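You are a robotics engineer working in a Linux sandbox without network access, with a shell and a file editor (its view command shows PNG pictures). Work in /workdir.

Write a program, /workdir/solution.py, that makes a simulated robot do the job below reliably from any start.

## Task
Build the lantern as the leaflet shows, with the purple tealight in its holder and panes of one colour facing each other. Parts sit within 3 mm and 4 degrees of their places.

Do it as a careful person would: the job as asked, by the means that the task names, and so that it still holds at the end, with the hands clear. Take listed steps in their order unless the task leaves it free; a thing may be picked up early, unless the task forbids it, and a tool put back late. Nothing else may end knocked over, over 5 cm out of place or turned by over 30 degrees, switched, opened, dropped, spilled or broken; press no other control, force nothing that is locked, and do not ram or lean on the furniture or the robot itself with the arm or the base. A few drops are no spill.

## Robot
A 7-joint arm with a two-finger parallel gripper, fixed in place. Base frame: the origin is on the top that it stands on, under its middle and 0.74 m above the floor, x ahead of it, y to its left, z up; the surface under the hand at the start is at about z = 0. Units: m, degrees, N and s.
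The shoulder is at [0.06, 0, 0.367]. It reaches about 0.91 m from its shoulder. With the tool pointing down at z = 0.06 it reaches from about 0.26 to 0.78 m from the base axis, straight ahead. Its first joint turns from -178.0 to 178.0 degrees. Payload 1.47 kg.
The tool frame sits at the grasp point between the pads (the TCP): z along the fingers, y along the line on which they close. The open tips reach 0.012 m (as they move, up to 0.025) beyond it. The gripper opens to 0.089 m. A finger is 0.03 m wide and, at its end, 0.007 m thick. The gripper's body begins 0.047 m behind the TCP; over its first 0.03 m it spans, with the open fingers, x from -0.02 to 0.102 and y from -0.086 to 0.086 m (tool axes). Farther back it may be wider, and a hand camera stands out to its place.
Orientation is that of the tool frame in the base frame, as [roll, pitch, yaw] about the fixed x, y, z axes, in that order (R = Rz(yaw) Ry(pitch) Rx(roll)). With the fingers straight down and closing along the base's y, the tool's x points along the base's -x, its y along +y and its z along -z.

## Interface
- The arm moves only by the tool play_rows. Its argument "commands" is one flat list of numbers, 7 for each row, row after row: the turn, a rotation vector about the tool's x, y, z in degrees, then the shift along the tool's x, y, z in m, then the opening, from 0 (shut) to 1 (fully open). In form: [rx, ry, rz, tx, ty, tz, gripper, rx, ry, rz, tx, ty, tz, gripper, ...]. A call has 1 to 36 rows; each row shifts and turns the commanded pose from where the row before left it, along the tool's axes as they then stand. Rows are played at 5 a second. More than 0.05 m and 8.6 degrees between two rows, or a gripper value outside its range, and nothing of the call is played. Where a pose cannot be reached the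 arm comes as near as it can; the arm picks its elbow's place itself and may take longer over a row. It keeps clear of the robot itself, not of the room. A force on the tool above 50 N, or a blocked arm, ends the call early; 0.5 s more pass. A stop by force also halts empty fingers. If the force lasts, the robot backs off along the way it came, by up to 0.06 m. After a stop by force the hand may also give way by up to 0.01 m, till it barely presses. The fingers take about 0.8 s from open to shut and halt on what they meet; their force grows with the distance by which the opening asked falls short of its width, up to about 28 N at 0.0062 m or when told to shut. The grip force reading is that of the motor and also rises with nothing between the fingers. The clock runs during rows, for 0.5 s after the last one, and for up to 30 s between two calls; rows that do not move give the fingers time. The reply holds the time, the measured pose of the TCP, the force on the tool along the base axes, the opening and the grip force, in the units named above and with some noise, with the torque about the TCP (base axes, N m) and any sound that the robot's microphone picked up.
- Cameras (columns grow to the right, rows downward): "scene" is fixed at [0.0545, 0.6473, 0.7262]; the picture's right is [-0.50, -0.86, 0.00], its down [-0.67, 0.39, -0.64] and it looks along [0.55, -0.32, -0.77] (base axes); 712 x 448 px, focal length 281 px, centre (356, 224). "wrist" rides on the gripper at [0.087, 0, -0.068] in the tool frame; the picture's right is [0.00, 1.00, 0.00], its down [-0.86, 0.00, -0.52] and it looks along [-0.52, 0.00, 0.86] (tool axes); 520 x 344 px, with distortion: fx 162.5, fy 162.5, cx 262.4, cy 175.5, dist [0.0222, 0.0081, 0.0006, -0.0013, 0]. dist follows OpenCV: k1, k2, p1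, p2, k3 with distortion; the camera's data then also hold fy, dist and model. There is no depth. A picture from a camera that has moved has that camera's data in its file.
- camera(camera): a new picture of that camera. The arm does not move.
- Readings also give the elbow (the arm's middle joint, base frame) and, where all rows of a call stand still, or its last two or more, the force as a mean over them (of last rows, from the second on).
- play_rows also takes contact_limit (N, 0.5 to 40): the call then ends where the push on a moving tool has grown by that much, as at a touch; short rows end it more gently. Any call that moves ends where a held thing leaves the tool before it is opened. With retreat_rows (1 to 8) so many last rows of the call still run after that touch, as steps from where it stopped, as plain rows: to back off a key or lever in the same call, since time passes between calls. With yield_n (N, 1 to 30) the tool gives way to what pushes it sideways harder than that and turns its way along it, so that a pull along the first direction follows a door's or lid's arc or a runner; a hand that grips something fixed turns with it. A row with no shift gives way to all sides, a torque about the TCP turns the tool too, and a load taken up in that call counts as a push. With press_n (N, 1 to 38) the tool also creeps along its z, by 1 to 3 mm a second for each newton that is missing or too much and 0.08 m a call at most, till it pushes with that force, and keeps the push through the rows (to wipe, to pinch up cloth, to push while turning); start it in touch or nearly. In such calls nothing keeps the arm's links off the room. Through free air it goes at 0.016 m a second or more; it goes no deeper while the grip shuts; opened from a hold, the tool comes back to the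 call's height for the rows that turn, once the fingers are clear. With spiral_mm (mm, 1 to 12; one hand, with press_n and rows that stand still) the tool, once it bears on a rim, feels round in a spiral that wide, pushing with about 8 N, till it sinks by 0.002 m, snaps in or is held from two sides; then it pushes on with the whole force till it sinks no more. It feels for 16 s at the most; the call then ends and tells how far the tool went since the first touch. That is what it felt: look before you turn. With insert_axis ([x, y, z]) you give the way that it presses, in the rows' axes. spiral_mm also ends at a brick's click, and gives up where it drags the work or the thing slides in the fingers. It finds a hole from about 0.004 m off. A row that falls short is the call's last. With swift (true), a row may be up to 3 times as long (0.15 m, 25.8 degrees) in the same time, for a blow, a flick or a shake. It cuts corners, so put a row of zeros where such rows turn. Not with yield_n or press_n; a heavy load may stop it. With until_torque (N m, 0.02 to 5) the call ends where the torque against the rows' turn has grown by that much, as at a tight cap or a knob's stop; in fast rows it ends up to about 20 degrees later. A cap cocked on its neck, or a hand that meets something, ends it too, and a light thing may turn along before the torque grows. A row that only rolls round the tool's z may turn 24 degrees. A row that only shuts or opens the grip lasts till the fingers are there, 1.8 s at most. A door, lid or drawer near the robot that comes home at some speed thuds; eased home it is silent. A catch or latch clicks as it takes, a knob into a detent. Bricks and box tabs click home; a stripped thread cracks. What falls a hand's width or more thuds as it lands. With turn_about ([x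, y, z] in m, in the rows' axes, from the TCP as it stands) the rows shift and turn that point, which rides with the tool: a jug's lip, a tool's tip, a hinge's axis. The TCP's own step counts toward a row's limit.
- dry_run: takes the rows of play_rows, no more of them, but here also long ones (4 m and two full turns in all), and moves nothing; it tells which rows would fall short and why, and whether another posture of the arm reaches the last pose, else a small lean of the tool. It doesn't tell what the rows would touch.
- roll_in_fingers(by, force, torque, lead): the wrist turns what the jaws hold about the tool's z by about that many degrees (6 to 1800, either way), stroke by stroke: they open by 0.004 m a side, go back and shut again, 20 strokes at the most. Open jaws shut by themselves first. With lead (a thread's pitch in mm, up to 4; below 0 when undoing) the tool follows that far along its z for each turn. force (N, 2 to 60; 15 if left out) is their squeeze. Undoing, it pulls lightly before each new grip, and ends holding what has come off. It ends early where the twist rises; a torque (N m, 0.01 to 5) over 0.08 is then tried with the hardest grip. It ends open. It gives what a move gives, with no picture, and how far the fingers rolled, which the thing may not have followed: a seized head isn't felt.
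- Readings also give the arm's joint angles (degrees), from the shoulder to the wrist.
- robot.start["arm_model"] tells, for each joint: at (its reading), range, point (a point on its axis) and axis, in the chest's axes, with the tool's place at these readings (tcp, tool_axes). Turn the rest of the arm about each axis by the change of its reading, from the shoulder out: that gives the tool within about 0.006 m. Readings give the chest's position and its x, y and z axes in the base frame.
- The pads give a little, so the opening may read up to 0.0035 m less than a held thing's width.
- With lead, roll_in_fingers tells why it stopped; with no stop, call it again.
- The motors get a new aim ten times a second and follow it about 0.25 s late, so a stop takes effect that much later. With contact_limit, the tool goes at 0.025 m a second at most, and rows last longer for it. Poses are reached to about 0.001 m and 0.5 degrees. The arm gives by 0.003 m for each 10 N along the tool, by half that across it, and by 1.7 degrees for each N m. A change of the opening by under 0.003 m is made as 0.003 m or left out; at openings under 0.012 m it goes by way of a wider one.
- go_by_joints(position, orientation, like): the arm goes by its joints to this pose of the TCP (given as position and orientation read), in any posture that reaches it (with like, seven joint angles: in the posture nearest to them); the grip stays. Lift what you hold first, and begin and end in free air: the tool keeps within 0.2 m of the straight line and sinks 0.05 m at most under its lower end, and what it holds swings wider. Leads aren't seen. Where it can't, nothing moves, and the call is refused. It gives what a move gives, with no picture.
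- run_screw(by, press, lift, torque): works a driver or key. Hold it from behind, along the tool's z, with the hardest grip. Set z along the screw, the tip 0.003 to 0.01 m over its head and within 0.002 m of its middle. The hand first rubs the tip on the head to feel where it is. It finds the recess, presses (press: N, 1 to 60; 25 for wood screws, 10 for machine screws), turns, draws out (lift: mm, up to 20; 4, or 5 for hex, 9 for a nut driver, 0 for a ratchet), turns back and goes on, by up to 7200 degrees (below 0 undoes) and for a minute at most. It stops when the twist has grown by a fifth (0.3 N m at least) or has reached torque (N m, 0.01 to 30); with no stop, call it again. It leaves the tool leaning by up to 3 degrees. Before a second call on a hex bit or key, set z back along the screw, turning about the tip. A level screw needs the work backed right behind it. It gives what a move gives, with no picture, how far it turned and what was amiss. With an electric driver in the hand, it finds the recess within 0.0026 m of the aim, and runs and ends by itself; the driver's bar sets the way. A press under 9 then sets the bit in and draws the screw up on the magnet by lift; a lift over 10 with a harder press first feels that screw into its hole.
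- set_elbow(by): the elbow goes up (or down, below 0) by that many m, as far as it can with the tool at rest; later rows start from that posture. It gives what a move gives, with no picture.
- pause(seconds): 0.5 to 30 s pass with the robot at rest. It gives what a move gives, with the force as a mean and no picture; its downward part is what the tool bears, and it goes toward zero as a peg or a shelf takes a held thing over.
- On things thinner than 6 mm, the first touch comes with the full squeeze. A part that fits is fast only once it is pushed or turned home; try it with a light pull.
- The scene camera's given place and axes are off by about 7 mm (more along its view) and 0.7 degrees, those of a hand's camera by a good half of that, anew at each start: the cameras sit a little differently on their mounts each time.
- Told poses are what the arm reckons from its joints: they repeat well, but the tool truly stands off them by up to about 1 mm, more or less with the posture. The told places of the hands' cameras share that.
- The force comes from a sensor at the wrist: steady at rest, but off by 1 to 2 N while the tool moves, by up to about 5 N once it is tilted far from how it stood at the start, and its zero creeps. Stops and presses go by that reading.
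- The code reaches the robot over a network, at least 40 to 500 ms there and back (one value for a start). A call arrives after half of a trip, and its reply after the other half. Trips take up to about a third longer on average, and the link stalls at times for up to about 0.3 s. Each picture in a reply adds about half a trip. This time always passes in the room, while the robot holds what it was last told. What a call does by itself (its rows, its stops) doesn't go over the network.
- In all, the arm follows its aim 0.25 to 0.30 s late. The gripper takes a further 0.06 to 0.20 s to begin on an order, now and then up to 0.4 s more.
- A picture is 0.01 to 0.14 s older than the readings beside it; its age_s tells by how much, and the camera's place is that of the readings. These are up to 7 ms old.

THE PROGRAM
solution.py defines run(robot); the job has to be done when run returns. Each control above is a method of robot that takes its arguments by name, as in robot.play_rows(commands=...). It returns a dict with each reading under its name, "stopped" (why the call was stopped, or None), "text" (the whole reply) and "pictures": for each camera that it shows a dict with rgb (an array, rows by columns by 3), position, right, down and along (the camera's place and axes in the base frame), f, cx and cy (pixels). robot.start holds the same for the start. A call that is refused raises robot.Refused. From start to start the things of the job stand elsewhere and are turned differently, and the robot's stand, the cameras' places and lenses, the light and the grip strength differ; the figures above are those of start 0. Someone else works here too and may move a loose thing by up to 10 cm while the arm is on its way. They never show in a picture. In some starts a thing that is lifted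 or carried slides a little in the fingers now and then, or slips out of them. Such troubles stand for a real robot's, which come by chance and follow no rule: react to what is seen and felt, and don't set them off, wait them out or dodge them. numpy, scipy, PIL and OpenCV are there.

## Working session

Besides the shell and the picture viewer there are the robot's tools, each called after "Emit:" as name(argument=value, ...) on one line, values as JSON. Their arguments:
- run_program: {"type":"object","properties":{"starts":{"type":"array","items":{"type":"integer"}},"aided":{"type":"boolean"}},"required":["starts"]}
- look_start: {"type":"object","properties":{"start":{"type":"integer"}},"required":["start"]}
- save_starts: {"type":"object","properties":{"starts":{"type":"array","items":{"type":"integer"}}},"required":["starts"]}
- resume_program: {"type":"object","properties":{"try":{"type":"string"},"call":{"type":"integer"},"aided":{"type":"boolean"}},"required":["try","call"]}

Start 0 reads:
t: 0.0
position: [0.4354, -0.1552, 0.3222]
orientation: [-180.0, 0.0, 179.9]
force: [0.0, 0.0, 0.0]
wrist_torque: [0.0, 0.0, 0.0]
finger_gap: 0.0888
gripper_force: 0.1
joint angles: [-61.6, -14.6, 36.5, 130.0, 9.8, 62.2, 149.5]
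elbow: [0.0719, 0.0442, 0.6611]
chest position: [0.0001, -0.0, 0.367]
chest axes: [[1.0, -0.0002, 0.0], [0.0002, 1.0, 0.0], [0.0, 0.0, 1.0]]
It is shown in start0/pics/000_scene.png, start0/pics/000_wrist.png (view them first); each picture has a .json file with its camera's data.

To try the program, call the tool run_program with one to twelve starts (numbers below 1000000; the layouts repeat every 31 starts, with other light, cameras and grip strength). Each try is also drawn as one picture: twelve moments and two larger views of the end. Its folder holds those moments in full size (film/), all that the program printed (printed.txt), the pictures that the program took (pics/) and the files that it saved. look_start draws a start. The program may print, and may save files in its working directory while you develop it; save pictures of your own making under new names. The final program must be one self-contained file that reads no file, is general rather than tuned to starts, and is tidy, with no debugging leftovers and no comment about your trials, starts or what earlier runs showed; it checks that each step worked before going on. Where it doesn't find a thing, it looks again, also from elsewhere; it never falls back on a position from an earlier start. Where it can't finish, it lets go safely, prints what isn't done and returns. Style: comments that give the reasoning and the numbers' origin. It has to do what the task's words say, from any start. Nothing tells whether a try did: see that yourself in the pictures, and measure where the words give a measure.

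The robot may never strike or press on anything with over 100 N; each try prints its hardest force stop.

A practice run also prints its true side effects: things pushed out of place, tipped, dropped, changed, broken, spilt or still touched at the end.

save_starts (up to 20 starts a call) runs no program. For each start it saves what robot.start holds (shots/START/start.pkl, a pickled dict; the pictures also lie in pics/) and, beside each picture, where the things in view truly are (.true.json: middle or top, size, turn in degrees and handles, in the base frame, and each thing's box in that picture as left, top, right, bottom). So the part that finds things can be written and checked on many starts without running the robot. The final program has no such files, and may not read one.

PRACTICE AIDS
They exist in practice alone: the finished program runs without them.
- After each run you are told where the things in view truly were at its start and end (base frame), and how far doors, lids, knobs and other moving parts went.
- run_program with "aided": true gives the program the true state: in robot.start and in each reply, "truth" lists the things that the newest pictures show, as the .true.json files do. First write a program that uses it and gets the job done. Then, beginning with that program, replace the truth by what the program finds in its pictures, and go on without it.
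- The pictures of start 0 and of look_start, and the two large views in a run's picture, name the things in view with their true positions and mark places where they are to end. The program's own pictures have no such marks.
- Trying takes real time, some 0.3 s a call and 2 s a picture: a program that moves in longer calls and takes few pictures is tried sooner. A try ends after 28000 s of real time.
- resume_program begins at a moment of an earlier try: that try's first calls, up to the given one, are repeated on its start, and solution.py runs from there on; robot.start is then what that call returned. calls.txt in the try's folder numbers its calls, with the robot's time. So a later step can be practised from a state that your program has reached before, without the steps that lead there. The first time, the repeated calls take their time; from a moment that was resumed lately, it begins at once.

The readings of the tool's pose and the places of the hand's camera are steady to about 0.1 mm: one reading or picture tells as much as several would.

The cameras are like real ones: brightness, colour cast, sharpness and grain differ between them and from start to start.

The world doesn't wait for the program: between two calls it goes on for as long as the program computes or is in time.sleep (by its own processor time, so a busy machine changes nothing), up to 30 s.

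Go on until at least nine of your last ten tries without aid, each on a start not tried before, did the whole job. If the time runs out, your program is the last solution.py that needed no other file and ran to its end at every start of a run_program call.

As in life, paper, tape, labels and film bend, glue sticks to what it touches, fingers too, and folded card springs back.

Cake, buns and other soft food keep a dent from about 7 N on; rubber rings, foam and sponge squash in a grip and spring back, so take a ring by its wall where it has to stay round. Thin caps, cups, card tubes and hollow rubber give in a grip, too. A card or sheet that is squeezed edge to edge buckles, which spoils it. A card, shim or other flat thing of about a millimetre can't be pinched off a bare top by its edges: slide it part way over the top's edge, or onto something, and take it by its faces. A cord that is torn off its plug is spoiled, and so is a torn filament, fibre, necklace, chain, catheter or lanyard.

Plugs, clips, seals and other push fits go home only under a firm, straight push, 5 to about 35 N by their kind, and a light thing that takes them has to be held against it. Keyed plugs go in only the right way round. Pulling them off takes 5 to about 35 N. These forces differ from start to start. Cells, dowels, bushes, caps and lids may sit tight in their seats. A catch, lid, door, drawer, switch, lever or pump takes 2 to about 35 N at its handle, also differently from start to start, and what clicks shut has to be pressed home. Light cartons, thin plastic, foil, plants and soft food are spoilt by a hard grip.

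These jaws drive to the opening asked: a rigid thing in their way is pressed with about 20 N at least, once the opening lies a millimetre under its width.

```bash
cd /workdir; ls -laR . | head -50; cat start0/pics/*.json; nproc; free -g; python3 -c "import cv2, scipy, numpy; print(cv2.__version__, scipy.__version__, numpy.__version__)"; python3 --version; pip list 2>/dev/null
```

```text
.:
total 16
drwxr-xr-x  4 agent agent 4096 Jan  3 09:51 .
drwxr-xr-x 22 root  root  4096 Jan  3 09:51 ..
drwxr-xr-x  2 agent agent 4096 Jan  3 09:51 pics
drwxr-xr-x  3 agent agent 4096 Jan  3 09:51 start0

./pics:
total 8
drwxr-xr-x 2 agent agent 4096 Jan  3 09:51 .
drwxr-xr-x 4 agent agent 4096 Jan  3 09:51 ..

./start0:
total 12
drwxr-xr-x 3 agent agent 4096 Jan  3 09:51 .
drwxr-xr-x 4 agent agent 4096 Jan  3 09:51 ..
drwxr-xr-x 2 agent agent 4096 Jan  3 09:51 pics

./start0/pics:
total 760
drwxr-xr-x 2 agent agent   4096 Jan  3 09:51 .
drwxr-xr-x 3 agent agent   4096 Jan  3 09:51 ..
-rw-r--r-- 1 agent agent    198 Jan  1  1970 000_scene.json
-rw-r--r-- 1 agent agent 468220 Jan  1  1970 000_scene.png
-rw-r--r-- 1 agent agent    274 Jan  1  1970 000_wrist.json
-rw-r--r-- 1 agent agent 287208 Jan  1  1970 000_wrist.png
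{"position": [0.0545, 0.6473, 0.7262], "right": [-0.5041, -0.8637, 0.0], "down": [-0.6656, 0.3884, -0.6373], "along": [0.5504, -0.3212, -0.7706], "f": 281.3, "cx": 356.0, "cy": 224.0, "age_s": 0.12}{"position": [0.3489, -0.1554, 0.3895], "right": [0.0014, 1.0, -0.0003], "down": [0.8556, -0.001, 0.5176], "along": [0.5176, -0.001, -0.8556], "f": 162.5, "cx": 262.4, "cy": 175.5, "fy": 162.5, "dist": [0.0222, 0.0081, 0.0006, -0.0013, 0], "model": "radial", "age_s": 0.112}2
               total        used        free      shared  buff/cache   available
Mem:               3           0           3           0           0           3
Swap:              0           0           0
4.12.0 1.16.1 2.3.5
Python 3.13.15
```

View /workdir/start0/pics/000_scene.png

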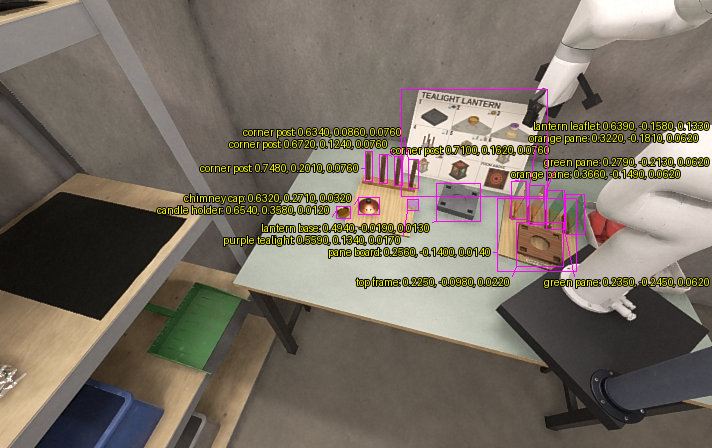

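View /workdir/start0/pics/000_wrist.png

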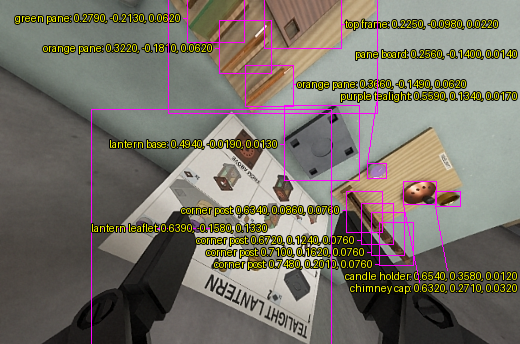

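Emit:
save_starts(starts=[0,1,2,3,4,5,6,7,8,9,10,11,12,13,14,15])

```text
shots/0: start.pkl, pics/000_scene.true.json, pics/000_wrist.true.json
shots/1: start.pkl, pics/000_scene.true.json, pics/000_wrist.true.json
shots/2: start.pkl, pics/000_scene.true.json, pics/000_wrist.true.json
shots/3: start.pkl, pics/000_scene.true.json, pics/000_wrist.true.json
shots/4: start.pkl, pics/000_scene.true.json, pics/000_wrist.true.json
shots/5: start.pkl, pics/000_scene.true.json, pics/000_wrist.true.json
shots/6: start.pkl, pics/000_scene.true.json, pics/000_wrist.true.json
shots/7: start.pkl, pics/000_scene.true.json, pics/000_wrist.true.json
shots/8: start.pkl, pics/000_scene.true.json, pics/000_wrist.true.json
shots/9: start.pkl, pics/000_scene.true.json, pics/000_wrist.true.json
shots/10: start.pkl, pics/000_scene.true.json, pics/000_wrist.true.json
shots/11: start.pkl, pics/000_scene.true.json, pics/000_wrist.true.json
shots/12: start.pkl, pics/000_scene.true.json, pics/000_wrist.true.json
shots/13: start.pkl, pics/000_scene.true.json, pics/000_wrist.true.json
shots/14: start.pkl, pics/000_scene.true.json, pics/000_wrist.true.json
shots/15: start.pkl, pics/000_scene.true.json, pics/000_wrist.true.json
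```

Emit:
look_start(start=1)

```text
t: 0.0
position: [0.4365, -0.2743, 0.3185]
orientation: [180.0, -0.1, 180.0]
force: [0.0, 0.0, 0.0]
wrist_torque: [0.0, 0.0, 0.0]
finger_gap: 0.0889
gripper_force: 0.2
joint angles: [-39.0, -0.1, 2.9, 118.5, 0.0, 61.6, 143.9]
elbow: [0.102, -0.0309, 0.66]
chest position: [0.0, 0.0, 0.3668]
chest axes: [[1.0, -0.0002, 0.0], [0.0002, 1.0, 0.0], [0.0, 0.0, 1.0]]
pictures: runs/002_start1/pics/000_scene.png, runs/002_start1/pics/000_wrist.png
```

```bash
cd /workdir; ls shots/0 shots/0/pics; cat shots/0/pics/000_scene.true.json; echo; python3 -c "
import pickle
d=pickle.load(open('shots/0/start.pkl','rb'))
for k,v in d.items():
    if k=='pictures':
        for c,p in v.items():
            print(c,{a:(b if a!='rgb' else b.shape) for a,b in p.items()})
    else: print(k,repr(v))
"
```

```text
shots/0:
pics
start.pkl

shots/0/pics:
000_scene.json
000_scene.png
000_scene.true.json
000_wrist.json
000_wrist.png
000_wrist.true.json
{"time_s": 0.0, "things": [{"name": "lantern base", "centre": [0.494, -0.019, 0.013], "size": [0.126, 0.126, 0.026], "yaw": -144.0, "tilt": 0, "foot_top_z": [0.0, 0.026], "box": [436, 183, 480, 221]}, {"name": "corner post", "centre": [0.748, 0.201, 0.076], "size": [0.016, 0.016, 0.13], "yaw": 45.0, "tilt": 0, "foot_top_z": [0.011, 0.141], "box": [365, 151, 372, 181]}, {"name": "orange pane", "centre": [0.366, -0.149, 0.062], "size": [0.084, 0.003, 0.105], "yaw": -54.0, "tilt": 2, "foot_top_z": [0.009, 0.114], "box": [511, 181, 526, 219]}, {"name": "corner post", "centre": [0.71, 0.162, 0.076], "size": [0.016, 0.016, 0.13], "yaw": 135.0, "tilt": 0, "foot_top_z": [0.011, 0.141], "box": [379, 154, 387, 183]}, {"name": "green pane", "centre": [0.279, -0.213, 0.062], "size": [0.084, 0.003, 0.105], "yaw": -54.0, "tilt":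 2, "foot_top_z": [0.009, 0.114], "box": [546, 190, 564, 229]}, {"name": "corner post", "centre": [0.672, 0.124, 0.076], "size": [0.016, 0.016, 0.13], "yaw": 45.0, "tilt": 0, "foot_top_z": [0.011, 0.141], "box": [394, 156, 402, 185]}, {"name": "orange pane", "centre": [0.322, -0.181, 0.062], "size": [0.084, 0.003, 0.105], "yaw": -54.0, "tilt": 2, "foot_top_z": [0.009, 0.114], "box": [529, 185, 544, 224]}, {"name": "corner post", "centre": [0.634, 0.086, 0.076], "size": [0.016, 0.016, 0.13], "yaw": 135.0, "tilt": 0, "foot_top_z": [0.011, 0.141], "box": [408, 159, 418, 188]}, {"name": "green pane", "centre": [0.235, -0.245, 0.062], "size": [0.084, 0.003, 0.105], "yaw": -54.0, "tilt": 2, "foot_top_z": [0.009, 0.114], "box": [565, 194, 584, 234]}, {"name": "candle holder", "centre": [0.654, 0.358, 0.012], "size": [0.046, 0.046, 0.014], "yaw": 133.0, "tilt": 14, "foot_top_z": [0.0, 0.025], "box": [336, 206, 350, 218]}, {"name": "purple tealight", "centre": [0.559, 0.134, 0.017], "size": [0.038, 0.038, 0.015], "yaw": 140.0, "tilt": 0, "foot_top_z": [0.009, 0.024], "box": [407, 199, 418, 210]}, {"name": "top frame", "centre": [0.225, -0.098, 0.022], "size": [0.124, 0.124, 0.011], "yaw": -144.0, "tilt": 0, "foot_top_z": [0.016, 0.027], "box": [516, 222, 563, 266]}, {"name": "chimney cap", "centre": [0.632, 0.271, 0.032], "size": [0.076, 0.076, 0.045], "yaw": 45.0, "tilt": 0, "foot_top_z": [0.009, 0.054], "box": [358, 197, 379, 214]}, {"name": "lantern leaflet", "centre": [0.639, -0.158, 0.133], "size": [0.42, 0.193, 0.265], "yaw": -139.0, "tilt": 0, "foot_top_z": [0.0, 0.265], "box": [401, 89, 547, 196]}, {"name": "pane board", "centre": [0.256, -0.14, 0.014], "size": [0.22, 0.26, 0.027], "yaw": -144.0, "tilt": 0, "foot_top_z": [0.0, 0.027], "box": [497, 198, 576, 271]}]}
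stopped None
text 't: 0.0\nposition: [0.4354, -0.1552, 0.3222]\norientation: [-180.0, 0.0, 179.9]\nforce: [0.0, 0.0, 0.0]\nwrist_torque: [0.0, 0.0, 0.0]\nfinger_gap: 0.0888\ngripper_force: 0.1\njoint angles: [-61.6, -14.6, 36.5, 130.0, 9.8, 62.2, 149.5]\nelbow: [0.0719, 0.0442, 0.6611]\nchest position: [0.0001, -0.0, 0.367]\nchest axes: [[1.0, -0.0002, 0.0], [0.0002, 1.0, 0.0], [0.0, 0.0, 1.0]]'
t 0.0
position [0.4354, -0.1552, 0.3222]
orientation [-180.0, 0.0, 179.9]
force [0.0, 0.0, 0.0]
wrist_torque [0.0, 0.0, 0.0]
finger_gap 0.0888
gripper_force 0.1
joint angles [-61.6, -14.6, 36.5, 130.0, 9.8, 62.2, 149.5]
elbow [0.0719, 0.0442, 0.6611]
chest position [0.0001, -0.0, 0.367]
chest axes [[1.0, -0.0002, 0.0], [0.0002, 1.0, 0.0], [0.0, 0.0, 1.0]]
scene {'position': array([0.0545, 0.6473, 0.7262]), 'right': array([-0.5041, -0.8637,  0.    ]), 'down': array([-0.6656,  0.3884, -0.6373]), 'along': array([ 0.5504, -0.3212, -0.7706]), 'f': 281.3, 'cx': 356.0, 'cy': 224.0, 'age_s': 0.12, 'rgb': (448, 712, 3)}
wrist {'position': array([ 0.3489, -0.1554,  0.3895]), 'right': array([ 1.4e-03,  1.0e+00, -3.0e-04]), 'down': array([ 0.8556, -0.001 ,  0.5176]), 'along': array([ 0.5176, -0.001 , -0.8556]), 'f': 162.5, 'cx': 262.4, 'cy': 175.5, 'fy': 162.5, 'dist': array([ 0.0222,  0.0081,  0.0006, -0.0013,  0.    ]), 'model': 'radial', 'age_s': 0.112, 'rgb': (344, 520, 3)}
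arm_model {'at': [-61.57, -14.65, 36.55, 129.99, 9.79, 62.18, 149.54], 'range': [[-175.0, 175.0], [-116.0, 118.0], [-175.0, 175.0], [-3.0, 181.0], [-175.0, 175.0], [-95.0, 178.0], [-175.0, 175.0]], 'point': [[0.06, 0.0, 0.0], [0.06, 0.0, 0.0], [0.0247, 0.0652, 0.2835], [0.0716, 0.0442, 0.2942], [0.37, -0.1165, 0.2021], [0.37, -0.1165, 0.2021], [0.4355, -0.1551, 0.1051]], 'axis': [[0.0, 0.0, 1.0], [0.8794, 0.4761, 0.0], [-0.1204, 0.2224, 0.9675], [0.4321, 0.8891, -0.1506], [0.7621, -0.4494, -0.4661], [0.5078, 0.8615, -0.0002], [0.0004, -0.0005, -1.0]], 'slides': [False, False, False, False, False, False, False], 'tcp': [0.4356, -0.1552, -0.0447], 'tool_axes': [[-1.0, 0.001, -0.0004], [0.001, 1.0, -0.0005], [0.0004, -0.0005, -1.0]]}
```

View /workdir/runs/002_start1/pics/000_scene.png

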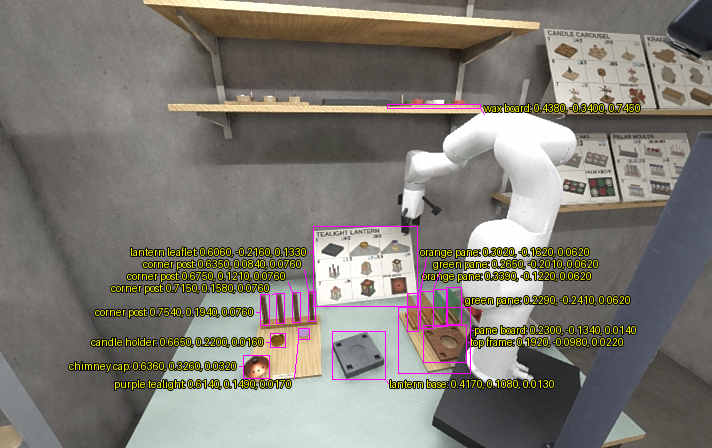

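```bash
cd /workdir; mkdir -p tmp; cat > tmp/mont.py <<'E'
import pickle, numpy as np, cv2, json
for g in range(2):
    ims=[];ws=[]
    for s in range(g*8,g*8+8):
        d=pickle.load(open(f'shots/{s}/start.pkl','rb'))
        im=d['pictures']['scene']['rgb'][:,:,::-1].copy()
        cv2.putText(im,str(s),(10,30),0,1,(0,255,255),2)
        ims.append(im)
        im=d['pictures']['wrist']['rgb'][:,:,::-1].copy()
        cv2.putText(im,str(s),(10,30),0,1,(0,255,255),2)
        ws.append(im)
    cv2.imwrite(f'tmp/m{g}.png',np.vstack([np.hstack(ims[i*2:i*2+2]) for i in range(4)]))
    cv2.imwrite(f'tmp/w{g}.png',np.vstack([np.hstack(ws[i*2:i*2+2]) for i in range(4)]))
for s in range(16):
    d=pickle.load(open(f'shots/{s}/start.pkl','rb'))
    print('---',s,d['position'],d['orientation'],d['pictures']['scene']['position'],d['pictures']['scene']['f'],d['pictures']['wrist']['f'])
    T={}
    for c in ['scene','wrist']:
        for t in json.load(open(f'shots/{s}/pics/000_{c}.true.json'))['things']:
            T[(t['name'],tuple(t['centre']))]=t
    for k in sorted(T):
        t=T[k]
        print('  ',t['name'],t['centre'],t['size'],t['yaw'],t['tilt'],t['foot_top_z'],{a:b for a,b in t.items() if a not in('name','centre','size','yaw','tilt','foot_top_z','box')})
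E
python3 tmp/mont.py
```

```text
--- 0 [0.4354, -0.1552, 0.3222] [-180.0, 0.0, 179.9] [0.0545 0.6473 0.7262] 281.3 162.5
   candle holder [0.654, 0.358, 0.012] [0.046, 0.046, 0.014] 133.0 14 [0.0, 0.025] {}
   chimney cap [0.632, 0.271, 0.032] [0.076, 0.076, 0.045] 45.0 0 [0.009, 0.054] {}
   corner post [0.634, 0.086, 0.076] [0.016, 0.016, 0.13] 135.0 0 [0.011, 0.141] {}
   corner post [0.672, 0.124, 0.076] [0.016, 0.016, 0.13] 45.0 0 [0.011, 0.141] {}
   corner post [0.71, 0.162, 0.076] [0.016, 0.016, 0.13] 135.0 0 [0.011, 0.141] {}
   corner post [0.748, 0.201, 0.076] [0.016, 0.016, 0.13] 45.0 0 [0.011, 0.141] {}
   green pane [0.235, -0.245, 0.062] [0.084, 0.003, 0.105] -54.0 2 [0.009, 0.114] {}
   green pane [0.279, -0.213, 0.062] [0.084, 0.003, 0.105] -54.0 2 [0.009, 0.114] {}
   lantern base [0.494, -0.019, 0.013] [0.126, 0.126, 0.026] -144.0 0 [0.0, 0.026] {}
   lantern leaflet [0.639, -0.158, 0.133] [0.42, 0.193, 0.265] -139.0 0 [0.0, 0.265] {}
   orange pane [0.322, -0.181, 0.062] [0.084, 0.003, 0.105] -54.0 2 [0.009, 0.114] {}
   orange pane [0.366, -0.149, 0.062] [0.084, 0.003, 0.105] -54.0 2 [0.009, 0.114] {}
   pane board [0.256, -0.14, 0.014] [0.22, 0.26, 0.027] -144.0 0 [0.0, 0.027] {}
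   purple tealight [0.559, 0.134, 0.017] [0.038, 0.038, 0.015] 140.0 0 [0.009, 0.024] {}
   top frame [0.225, -0.098, 0.022] [0.124, 0.124, 0.011] -144.0 0 [0.016, 0.027] {}
--- 1 [0.4365, -0.2743, 0.3185] [180.0, -0.1, 180.0] [0.0543 0.6439 0.7298] 275.3 162.5
   candle holder [0.665, 0.22, 0.016] [0.046, 0.046, 0.014] 122.0 0 [0.009, 0.023] {}
   chimney cap [0.636, 0.326, 0.032] [0.076, 0.076, 0.045] -19.0 0 [0.009, 0.054] {}
   corner post [0.635, 0.084, 0.076] [0.016, 0.016, 0.13] 133.0 0 [0.011, 0.141] {}
   corner post [0.675, 0.121, 0.076] [0.016, 0.016, 0.13] 43.0 0 [0.011, 0.141] {}
   corner post [0.715, 0.158, 0.076] [0.016, 0.016, 0.13] 133.0 0 [0.011, 0.141] {}
   corner post [0.754, 0.194, 0.076] [0.016, 0.016, 0.13] 43.0 0 [0.011, 0.141] {}
   green pane [0.229, -0.241, 0.062] [0.084, 0.003, 0.105] -43.0 2 [0.009, 0.114] {}
   green pane [0.265, -0.201, 0.062] [0.084, 0.003, 0.105] -43.0 2 [0.009, 0.114] {}
   lantern base [0.417, 0.108, 0.013] [0.126, 0.126, 0.026] 149.0 0 [0.0, 0.026] {}
   lantern leaflet [0.606, -0.216, 0.133] [0.42, 0.193, 0.265] -135.0 0 [0.0, 0.265] {}
   orange pane [0.302, -0.162, 0.062] [0.084, 0.003, 0.105] -43.0 2 [0.009, 0.114] {}
   orange pane [0.339, -0.122, 0.062] [0.084, 0.003, 0.105] -43.0 2 [0.009, 0.114] {}
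   pane board [0.23, -0.134, 0.014] [0.22, 0.26, 0.027] -133.0 0 [0.0, 0.027] {}
   purple tealight [0.614, 0.149, 0.017] [0.038, 0.038, 0.015] -108.0 0 [0.009, 0.024] {}
   top frame [0.192, -0.098, 0.022] [0.124, 0.124, 0.011] -133.0 0 [0.016, 0.027] {}
   wax board [0.438, -0.34, 0.745] [0.22, 0.26, 0.009] -135.0 0 [0.74, 0.749] {}
--- 2 [0.2493, -0.4664, 0.3542] [-180.0, 0.0, -179.9] [0.4024 0.4931 0.5694] 347.6 162.5
   candle holder [0.517, -0.221, 0.016] [0.046, 0.046, 0.014] 156.0 0 [0.009, 0.023] {}
   chimney cap [0.664, -0.273, 0.028] [0.076, 0.076, 0.045] 72.0 15 [-0.006, 0.063] {}
   corner post [0.459, -0.387, 0.076] [0.016, 0.016, 0.13] 90.0 0 [0.011, 0.141] {}
   corner post [0.513, -0.387, 0.076] [0.016, 0.016, 0.13] 0.0 0 [0.011, 0.141] {}
   corner post [0.567, -0.387, 0.076] [0.016, 0.016, 0.13] 90.0 0 [0.011, 0.141] {}
   corner post [0.621, -0.387, 0.076] [0.016, 0.016, 0.13] 0.0 0 [0.011, 0.141] {}
   green pane [-0.057, -0.367, 0.062] [0.084, 0.003, 0.105] -95.0 2 [0.009, 0.114] {}
   green pane [-0.004, -0.372, 0.062] [0.084, 0.003, 0.105] -95.0 2 [0.009, 0.114] {}
   lantern base [0.275, -0.26, 0.013] [0.126, 0.126, 0.026] -114.0 0 [0.0, 0.026] {}
   lantern leaflet [0.295, -0.575, 0.133] [0.42, 0.193, 0.265] 180.0 0 [0.0, 0.265] {}
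   orange pane [0.05, -0.376, 0.062] [0.084, 0.003, 0.105] -95.0 2 [0.009, 0.114] {}
   orange pane [0.104, -0.381, 0.062] [0.084, 0.003, 0.105] -95.0 2 [0.009, 0.114] {}
   pane board [0.028, -0.302, 0.014] [0.22, 0.26, 0.027] 175.0 0 [0.0, 0.027] {}
   purple tealight [0.52, -0.434, 0.014] [0.038, 0.038, 0.015] -179.0 20 [0.0, 0.027] {}
   top frame [0.033, -0.25, 0.022] [0.124, 0.124, 0.011] 175.0 0 [0.016, 0.027] {}
--- 3 [0.4345, -0.3061, 0.281] [179.9, 0.1, -180.0] [0.0516 0.6425 0.5704] 310.5 162.5
   candle holder [0.475, 0.189, 0.013] [0.046, 0.046, 0.014] -24.0 17 [-0.002, 0.029] {}
   chimney cap [0.717, 0.26, 0.032] [0.076, 0.076, 0.045] -135.0 0 [0.009, 0.054] {}
   corner post [0.634, 0.086, 0.076] [0.016, 0.016, 0.13] 135.0 0 [0.011, 0.141] {}
   corner post [0.672, 0.124, 0.076] [0.016, 0.016, 0.13] 45.0 0 [0.011, 0.141] {}
   corner post [0.71, 0.163, 0.076] [0.016, 0.016, 0.13] 135.0 0 [0.011, 0.141] {}
   corner post [0.748, 0.201, 0.076] [0.016, 0.016, 0.13] 45.0 0 [0.011, 0.141] {}
   green pane [0.253, -0.266, 0.062] [0.084, 0.003, 0.105] -45.0 2 [0.009, 0.114] {}
   green pane [0.291, -0.228, 0.062] [0.084, 0.003, 0.105] -45.0 2 [0.009, 0.114] {}
   lantern base [0.433, -0.011, 0.013] [0.126, 0.126, 0.026] -11.0 0 [0.0, 0.026] {}
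   lantern leaflet [0.601, -0.189, 0.133] [0.42, 0.193, 0.265] -133.0 0 [0.0, 0.265] {}
   orange pane [0.329, -0.19, 0.062] [0.084, 0.003, 0.105] -45.0 2 [0.009, 0.114] {}
   orange pane [0.368, -0.152, 0.062] [0.084, 0.003, 0.105] -45.0 2 [0.009, 0.114] {}
   pane board [0.258, -0.159, 0.014] [0.22, 0.26, 0.027] -135.0 0 [0.0, 0.027] {}
   purple tealight [0.566, 0.216, 0.017] [0.038, 0.038, 0.015] -125.0 0 [0.009, 0.024] {}Traceback (most recent call last):
  File "/workdir/tmp/mont.py", line 23, in <module>
    print('  ',t['name'],t['centre'],t['size'],t['yaw'],t['tilt'],t['foot_top_z'],{a:b for a,b in t.items() if a not in('name','centre','size','yaw','tilt','foot_top_z','box')})
                                     ~^^^^^^^^
KeyError: 'size'
```

View /workdir/tmp/m0.png

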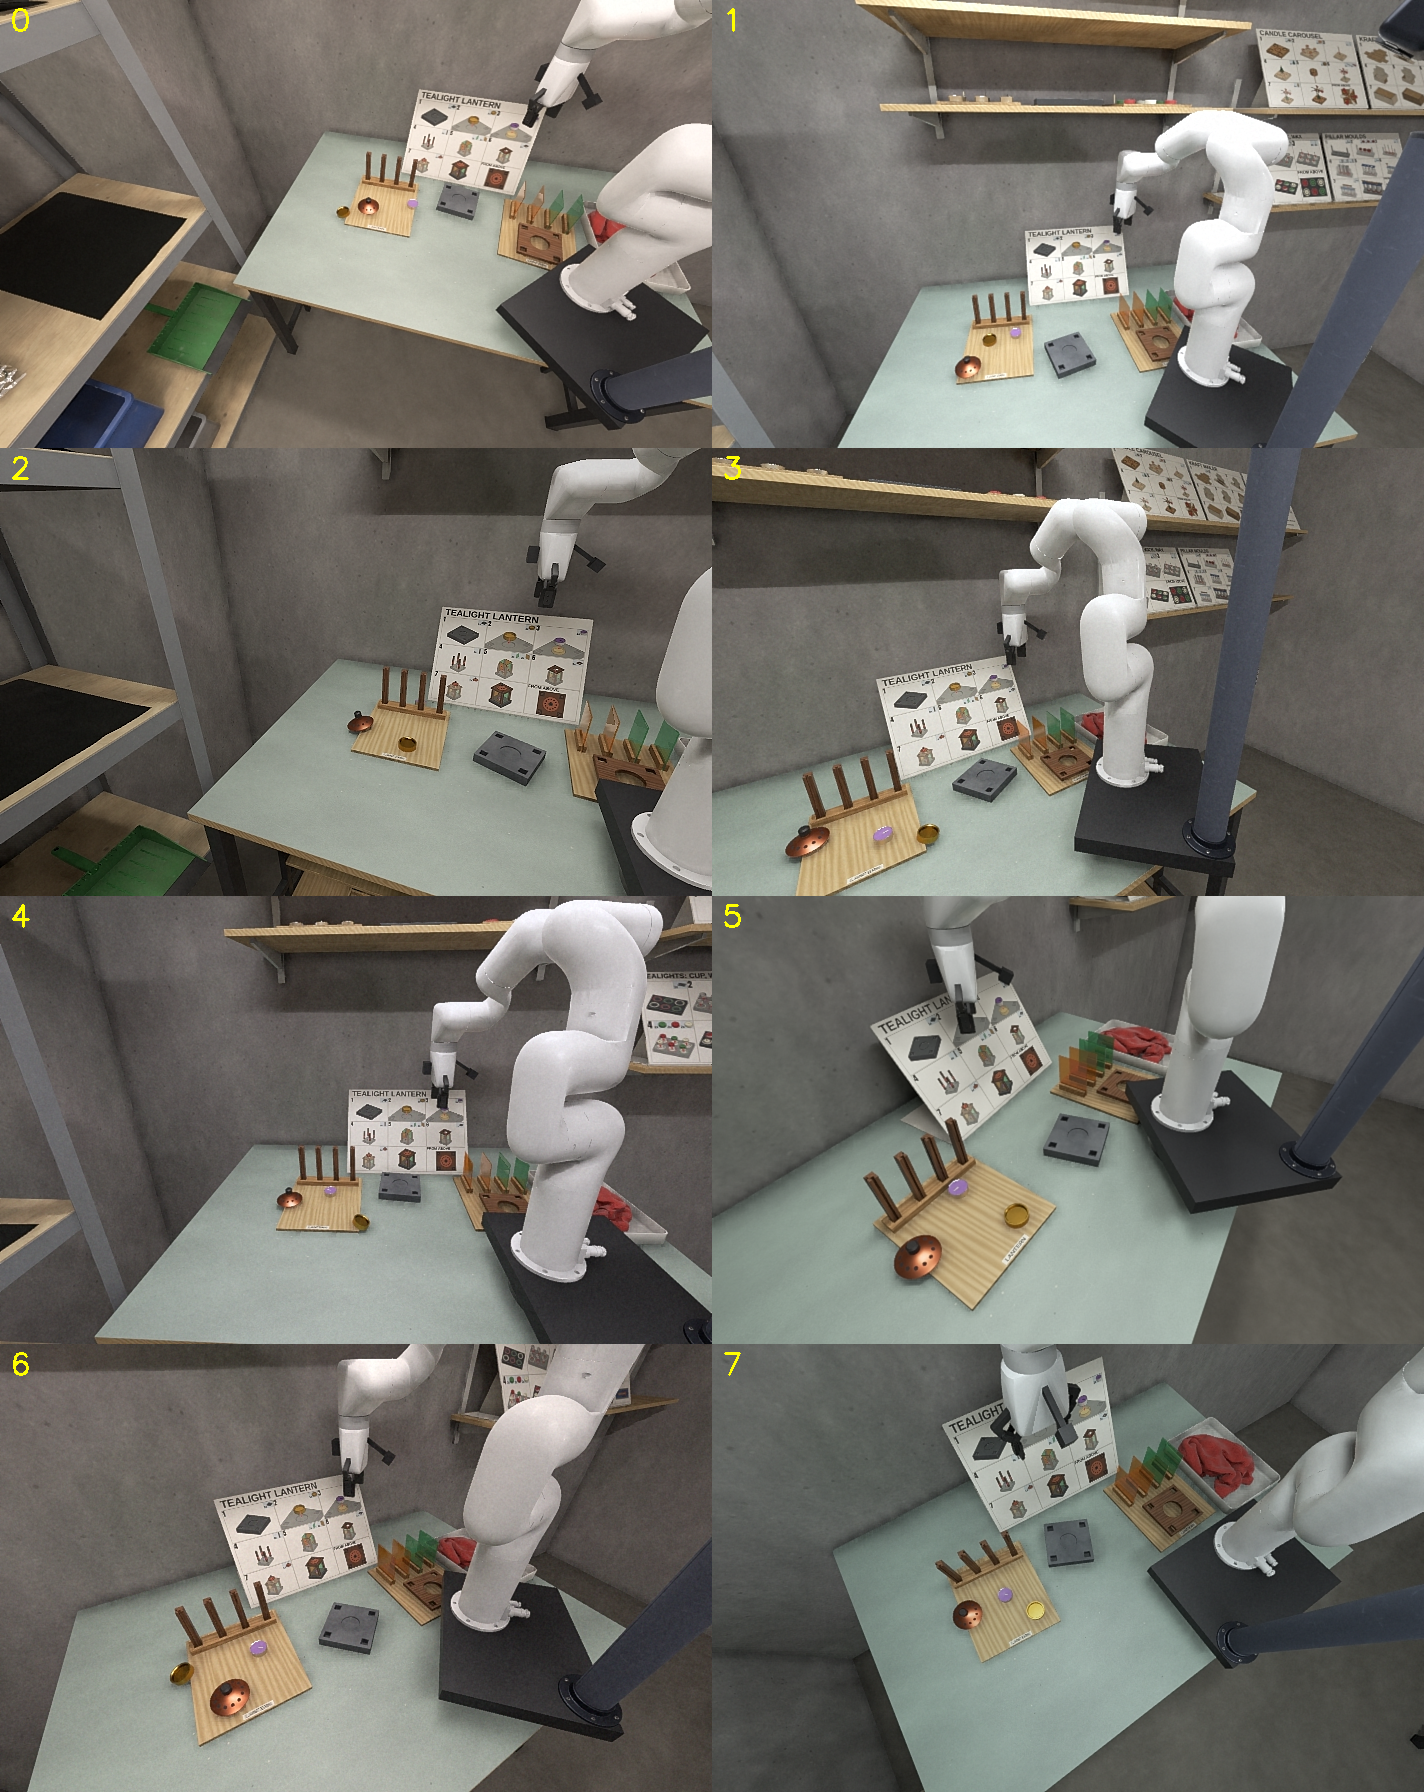

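```bash
cd /workdir; cat > tmp/tr.py <<'E'
import pickle, numpy as np, cv2, json,sys
for s in map(int,sys.argv[1:]):
    d=pickle.load(open(f'shots/{s}/start.pkl','rb'))
    print('---',s,d['position'],d['orientation'],d['pictures']['scene']['position'],d['pictures']['scene']['f'],d['pictures']['wrist']['f'])
    T={}
    for c in ['scene','wrist']:
        for t in json.load(open(f'shots/{s}/pics/000_{c}.true.json'))['things']:
            T[(t['name'],tuple(t.get('centre',t.get('top',[0]))))]=t
    seen=set()
    o=''
    for k in sorted(T):
        t=T[k]
        if 'size' not in t: print(t); continue
        if t['name'] in seen or t['name']=='orange pane' : continue
        seen.add(t['name'])
        o+=f" | {t['name'].split()[-1]} {t['centre']} {t['yaw']:.0f}"+(f" T{t['tilt']}" if t['tilt']>2 else '')
    print(o)
E
python3 tmp/tr.py 3 4 5 6 7 8 9 10 11 12 13 14 15
```

```text
--- 3 [0.4345, -0.3061, 0.281] [179.9, 0.1, -180.0] [0.0516 0.6425 0.5704] 310.5 162.5
{'name': 'red t-shirt', 'centre': [0.115, -0.337, 0.027], 'corners': [[-0.013, -0.289, 0.017], [0.048, -0.418, 0.005], [0.222, -0.352, 0.018], [0.091, -0.201, 0.007]], 'top_z': 0.062, 'own_corners': [[0.042, -0.373, 0.005], [0.097, -0.209, 0.006], [0.179, -0.31, 0.005], [0.109, -0.361, 0.005]], 'lies_open': 0.19, 'neck': [0.182, -0.309, 0.006]}
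 | holder [0.475, 0.189, 0.013] -24 T17 | cap [0.717, 0.26, 0.032] -135 | post [0.634, 0.086, 0.076] 135 | pane [0.253, -0.266, 0.062] -45 | base [0.433, -0.011, 0.013] -11 | leaflet [0.601, -0.189, 0.133] -133 | board [0.258, -0.159, 0.014] -135 | tealight [0.566, 0.216, 0.017] -125 | frame [0.221, -0.122, 0.022] -135
--- 4 [0.1913, -0.4529, 0.278] [180.0, 0.0, -180.0] [0.4003 0.4923 0.5701] 311.5 162.5
 | holder [0.426, -0.191, 0.015] 83 T22 | cap [0.642, -0.284, 0.032] 64 | post [0.459, -0.387, 0.076] 90 | pane [-0.065, -0.383, 0.062] -91 | base [0.308, -0.37, 0.013] -96 | leaflet [0.274, -0.562, 0.133] -180 | board [0.015, -0.312, 0.014] 179 | tealight [0.525, -0.325, 0.017] -34 | frame [0.016, -0.26, 0.022] 179
--- 5 [0.4807, -0.2318, 0.2461] [180.0, 0.0, -180.0] [0.3988 0.494  0.5676] 328.8 162.5
 | holder [0.426, 0.128, 0.016] 173 | cap [0.594, 0.174, 0.032] -54 | post [0.528, -0.02, 0.076] 135 | pane [0.137, -0.358, 0.062] -42 | base [0.272, -0.051, 0.013] 63 | leaflet [0.486, -0.311, 0.133] -130 | board [0.137, -0.251, 0.014] -132 | board [0.52, 0.103, 0.013] -135 | tealight [0.535, 0.047, 0.017] 40 | frame [0.098, -0.216, 0.022] -132
--- 6 [0.4166, -0.232, 0.2684] [-180.0, 0.0, -180.0] [0.2216 0.4937 0.5681] 277.2 162.5
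 | holder [0.667, 0.27, 0.013] 42 T16 | cap [0.535, 0.288, 0.032] -40 | post [0.563, 0.086, 0.076] 135 | pane [0.187, -0.284, 0.062] -44 | base [0.35, 0.051, 0.013] 1 | leaflet [0.553, -0.164, 0.133] -135 | board [0.191, -0.177, 0.014] -134 | tealight [0.537, 0.172, 0.017] -176 | frame [0.154, -0.14, 0.022] -134
--- 7 [0.4267, 0.3212, 0.3082] [179.9, 0.0, -180.0] [0.0523 0.4985 0.7253] 275.0 162.5
 | holder [0.218, 0.499, 0.016] 85 | cap [0.305, 0.65, 0.032] -3 | post [0.385, 0.466, 0.076] 175 | pane [0.377, -0.005, 0.062] 3 | base [0.333, 0.322, 0.013] -26 | leaflet [0.561, 0.253, 0.133] -92 | board [0.304, 0.016, 0.014] -87 | board [0.301, 0.555, 0.013] -95 | tealight [0.296, 0.544, 0.017] -134 | frame [0.252, 0.013, 0.022] -87
--- 8 [0.1517, 0.3588, 0.2919] [-179.9, 0.0, -180.0] [0.2186 0.6468 0.5656] 274.5 162.5
 | holder [0.217, 0.476, 0.016] 90 | cap [0.268, 0.627, 0.032] 166 | post [0.387, 0.459, 0.076] -180 | pane [0.355, -0.058, 0.062] -1 | base [0.3, 0.276, 0.013] 47 | leaflet [0.553, 0.297, 0.133] -89 | board [0.295, 0.54, 0.013] -90 | tealight [0.304, 0.502, 0.017] -64 | frame [0.232, 0.023, 0.022] -91
--- 9 [0.461, 0.2028, 0.3324] [-179.9, 0.1, 179.9] [0.0543 0.4993 0.7261] 334.8 162.5
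 | holder [0.173, 0.425, 0.015] -34 T21 | cap [0.259, 0.519, 0.032] -75 | post [0.387, 0.459, 0.076] -180 | pane [0.368, -0.056, 0.062] -8 | base [0.342, 0.264, 0.013] 148 | leaflet [0.572, 0.255, 0.133] -92 | board [0.307, 0.032, 0.014] -98 | tealight [0.291, 0.432, 0.017] -51 | frame [0.255, 0.038, 0.022] -98
--- 10 [0.3951, -0.2151, 0.2933] [-180.0, 0.0, -180.0] [0.0564 0.6475 0.7285] 303.0 162.5
{'name': 'red t-shirt', 'centre': [0.15, -0.302, 0.027], 'corners': [[0.023, -0.254, 0.017], [0.083, -0.383, 0.005], [0.257, -0.317, 0.018], [0.126, -0.165, 0.007]], 'top_z': 0.062, 'own_corners': [[0.078, -0.338, 0.005], [0.132, -0.174, 0.006], [0.214, -0.274, 0.005], [0.145, -0.326, 0.005]], 'lies_open': 0.19, 'neck': [0.217, -0.274, 0.006], 'box': [141, -4, 230, 37]}
 | holder [0.486, 0.244, 0.012] -141 T15 | cap [0.691, 0.317, 0.032] 174 | post [0.669, 0.122, 0.076] 135 | pane [0.265, -0.209, 0.062] -48 | base [0.501, 0.051, 0.013] -122 | leaflet [0.628, -0.146, 0.133] -132 | board [0.275, -0.102, 0.014] -138 | tealight [0.579, 0.163, 0.015] 153 T24 | frame [0.24, -0.064, 0.022] -138
--- 11 [0.3768, -0.3479, 0.3205] [-180.0, 0.0, -180.0] [0.3985 0.6436 0.5682] 273.5 162.5
 | holder [0.671, -0.205, 0.016] 157 | cap [0.686, -0.293, 0.032] 10 | post [0.567, -0.392, 0.076] 93 | pane [0.044, -0.334, 0.062] -88 | base [0.335, -0.363, 0.013] 6 | leaflet [0.382, -0.548, 0.133] -180 | board [0.12, -0.259, 0.014] -178 | board [0.643, -0.296, 0.013] -177 | tealight [0.543, -0.327, 0.017] -120 | frame [0.118, -0.207, 0.022] -178
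--- 12 [0.4924, -0.0144, 0.2524] [180.0, 0.1, 180.0] [0.2257 0.4971 0.7278] 274.5 162.5
 | holder [0.555, 0.232, 0.016] -155 | cap [0.678, 0.261, 0.032] -63 | post [0.646, 0.094, 0.076] 136 | pane [0.229, -0.231, 0.062] -55 | base [0.477, 0.03, 0.013] 57 | leaflet [0.634, -0.154, 0.133] -136 | board [0.253, -0.127, 0.014] -145 | board [0.637, 0.216, 0.013] -134 | tealight [0.776, 0.161, 0.014] -138 T21 | frame [0.223, -0.084, 0.022] -145
--- 13 [0.3949, 0.24, 0.2503] [179.9, 0.3, 179.8] [0.0545 0.6469 0.727 ] 331.9 162.5
 | holder [0.623, 0.23, 0.016] 116 | cap [0.709, 0.298, 0.032] 39 | post [0.633, 0.088, 0.076] 129 | pane [0.237, -0.26, 0.062] -45 | base [0.37, 0.07, 0.013] -95 | board [0.639, 0.211, 0.013] -141 | tealight [0.649, 0.16, 0.017] -122 | frame [0.206, -0.116, 0.022] -135
--- 14 [0.2948, 0.4153, 0.34] [180.0, 0.0, -180.0] [0.4019 0.498  0.7253] 310.6 162.5
 | holder [0.589, 0.293, 0.016] 16 | cap [0.702, 0.263, 0.032] 106 | post [0.676, 0.12, 0.076] 137 | pane [0.258, -0.215, 0.062] -47 | base [0.425, 0.09, 0.013] 148 | tealight [0.548, 0.209, 0.017] -49 | frame [0.23, -0.07, 0.022] -137
--- 15 [0.3237, 0.3272, 0.3329] [180.0, 0.0, -179.9] [0.0521 0.6458 0.5663] 250.8 162.5
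 | holder [0.342, 0.591, 0.016] 159 | cap [0.227, 0.658, 0.032] -124 | post [0.373, 0.457, 0.076] 172 | pane [0.365, -0.056, 0.062] -1 | base [0.326, 0.289, 0.013] -153 | leaflet [0.574, 0.254, 0.133] -92 | board [0.294, 0.024, 0.014] -91 | board [0.293, 0.55, 0.013] -98 | tealight [0.25, 0.556, 0.017] -58 | frame [0.242, 0.025, 0.022] -91
```

View /workdir/tmp/m1.png

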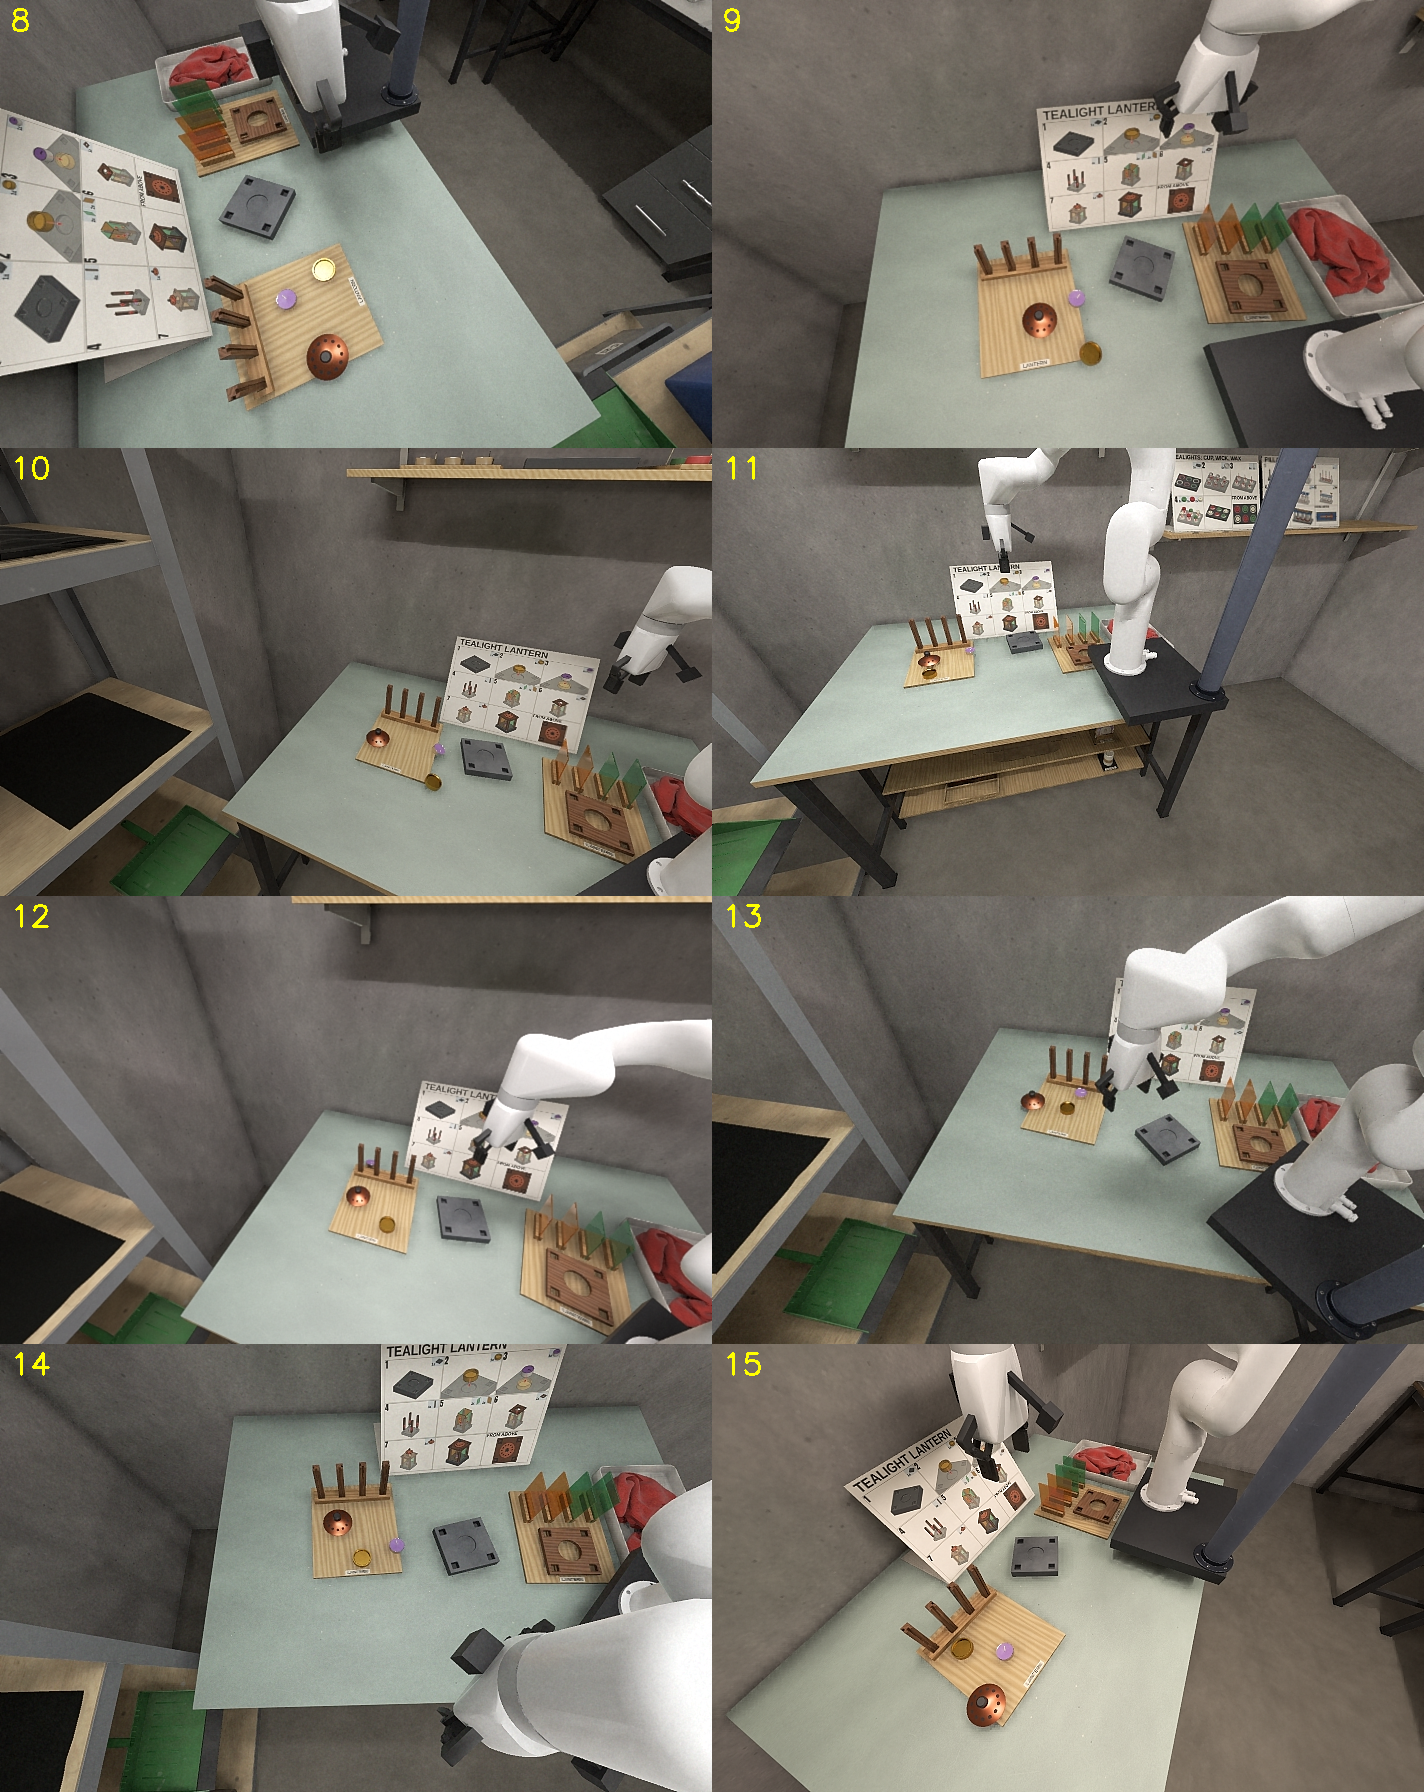

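```bash
cd /workdir; cat > lib0.py <<'E'
import numpy as np, cv2, pickle
from scipy.spatial.transform import Rotation as Rot
def Rof(r): return Rot.from_euler('xyz', r['orientation'], degrees=True).as_matrix()
def Rz(a): return Rot.from_euler('z',a,degrees=True).as_matrix()
def Ry(a): return Rot.from_euler('y',a,degrees=True).as_matrix()
def Rx(a): return Rot.from_euler('x',a,degrees=True).as_matrix()
DOWN=np.diag([-1.,1,-1])
def down(yaw,pitch=0): return Rz(yaw)@DOWN@Ry(pitch)
class Arm:
    def __init__(s,robot):
        s.r=robot; s.last=robot.start; s.p=np.array(s.last['position']); s.R=Rof(s.last); s.g=1.0; s.log=[]
    def rows(s,p,R,g=None,step=0.04,ang=8.0):
        g=s.g if g is None else g
        rv=Rot.from_matrix(s.R.T@R).as_rotvec()
        n=max(1,int(np.ceil(max(np.linalg.norm(p-s.p)/step,np.degrees(np.linalg.norm(rv))/ang))))
        out=[];Rc=s.R
        for i in range(n):
            out.append(list(np.degrees(rv/n))+list(Rc.T@((p-s.p)/n))+[g])
            Rc=Rc@Rot.from_rotvec(rv/n).as_matrix()
        return out
    def go(s,p=None,R=None,g=None,step=0.04,ang=8.0,hold=0,**kw):
        p=s.p if p is None else np.array(p,float); R=s.R if R is None else R
        rows=s.rows(p,R,g,step,ang)
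        if g is not None: s.g=g
        rows+=[[0]*6+[s.g]]*hold
        for i in range(0,len(rows),36):
            s.last=s.r.play_rows(commands=[float(x) for r in rows[i:i+36] for x in r],**kw)
            if s.last['stopped']: break
        if s.last['stopped'] or kw:
            s.p=np.array(s.last['position']); s.R=Rof(s.last)
        else: s.p,s.R=p,R
        l=s.last
        print('go',np.round(p,4),'->',l['position'],l['orientation'],'F',l['force'],'gap',l['finger_gap'],l['gripper_force'],'t',l['t'],'J',l['joint angles'],l['stopped'],list(l.get('pictures',{})))
        return l
    def pic(s,name='',cam='wrist'):
        r=s.r.camera(camera=cam)
        s.log.append((name,r,s.last))
        return r
    def save(s): pickle.dump(s.log,open('log.pkl','wb'))
def things(r,name): return [t for t in r['truth'] if t['name']==name]
E
cat > tmp/ex1.py <<'E'
def run(robot):
    a=Arm(robot)
    T=robot.start['truth']
    if isinstance(T,dict): print(T.keys())
    L=things(robot.start,'lantern leaflet')[0]
    c=np.array(L['centre']); yaw=L['yaw']+90+180
    print(yaw)
    yaw=(L['yaw']+90)
    f=Rz(yaw)@np.array([1,0,0.]); l=Rz(yaw)@np.array([0,1,0.])
    r=a.go([a.p[0],a.p[1],0.33]); print(r['text'])
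    r=a.pic(); print(r['text'],r.keys())
    R=down(yaw,-25)
    for dz,df in ((0.19,-0.10),(0.12,-0.15)):
      for dl in (0.12,0,-0.12):
        p=c+f*df+l*dl; p[2]=dz+0.06
        a.go(p,R); a.pic('leaf')
    a.go([a.p[0],a.p[1],0.3])
    B=things(robot.start,'lantern base')[0]
    p=np.array(B['centre']);p[2]=0.2
    a.go(p,down(yaw)); a.pic('base')
    p[2]=0.1;a.go(p); a.pic('base')
    p[2]=0.06;a.go(p); a.pic('base')
    p[2]=0.2;a.go(p)
    for P in things(robot.start,'corner post')[:4]:
        p=np.array(P['centre']);p[2]=0.2
        a.go(p);p[2]=0.16;a.go(p);a.pic('post');p[2]=0.2;a.go(p)
    for n in ('candle holder','purple tealight','chimney cap'):
        p=np.array(things(robot.start,n)[0]['centre']);p[2]=0.2
        a.go(p);a.pic(n)
    p=np.array(things(robot.start,'orange pane')[0]['centre']);p[2]=0.2
    a.go(p);a.pic('pane');p[2]=0.14;a.go(p);a.pic('pane');p[2]=0.2;a.go(p)
    p=np.array(things(robot.start,'top frame')[0]['centre']);p[2]=0.2
    a.go(p);a.pic('frame');p[2]=0.14;a.go(p);a.pic('frame');p[2]=0.2;a.go(p)
    a.save()
E
cat lib0.py tmp/ex1.py > solution.py
```

```text
(no output)
```

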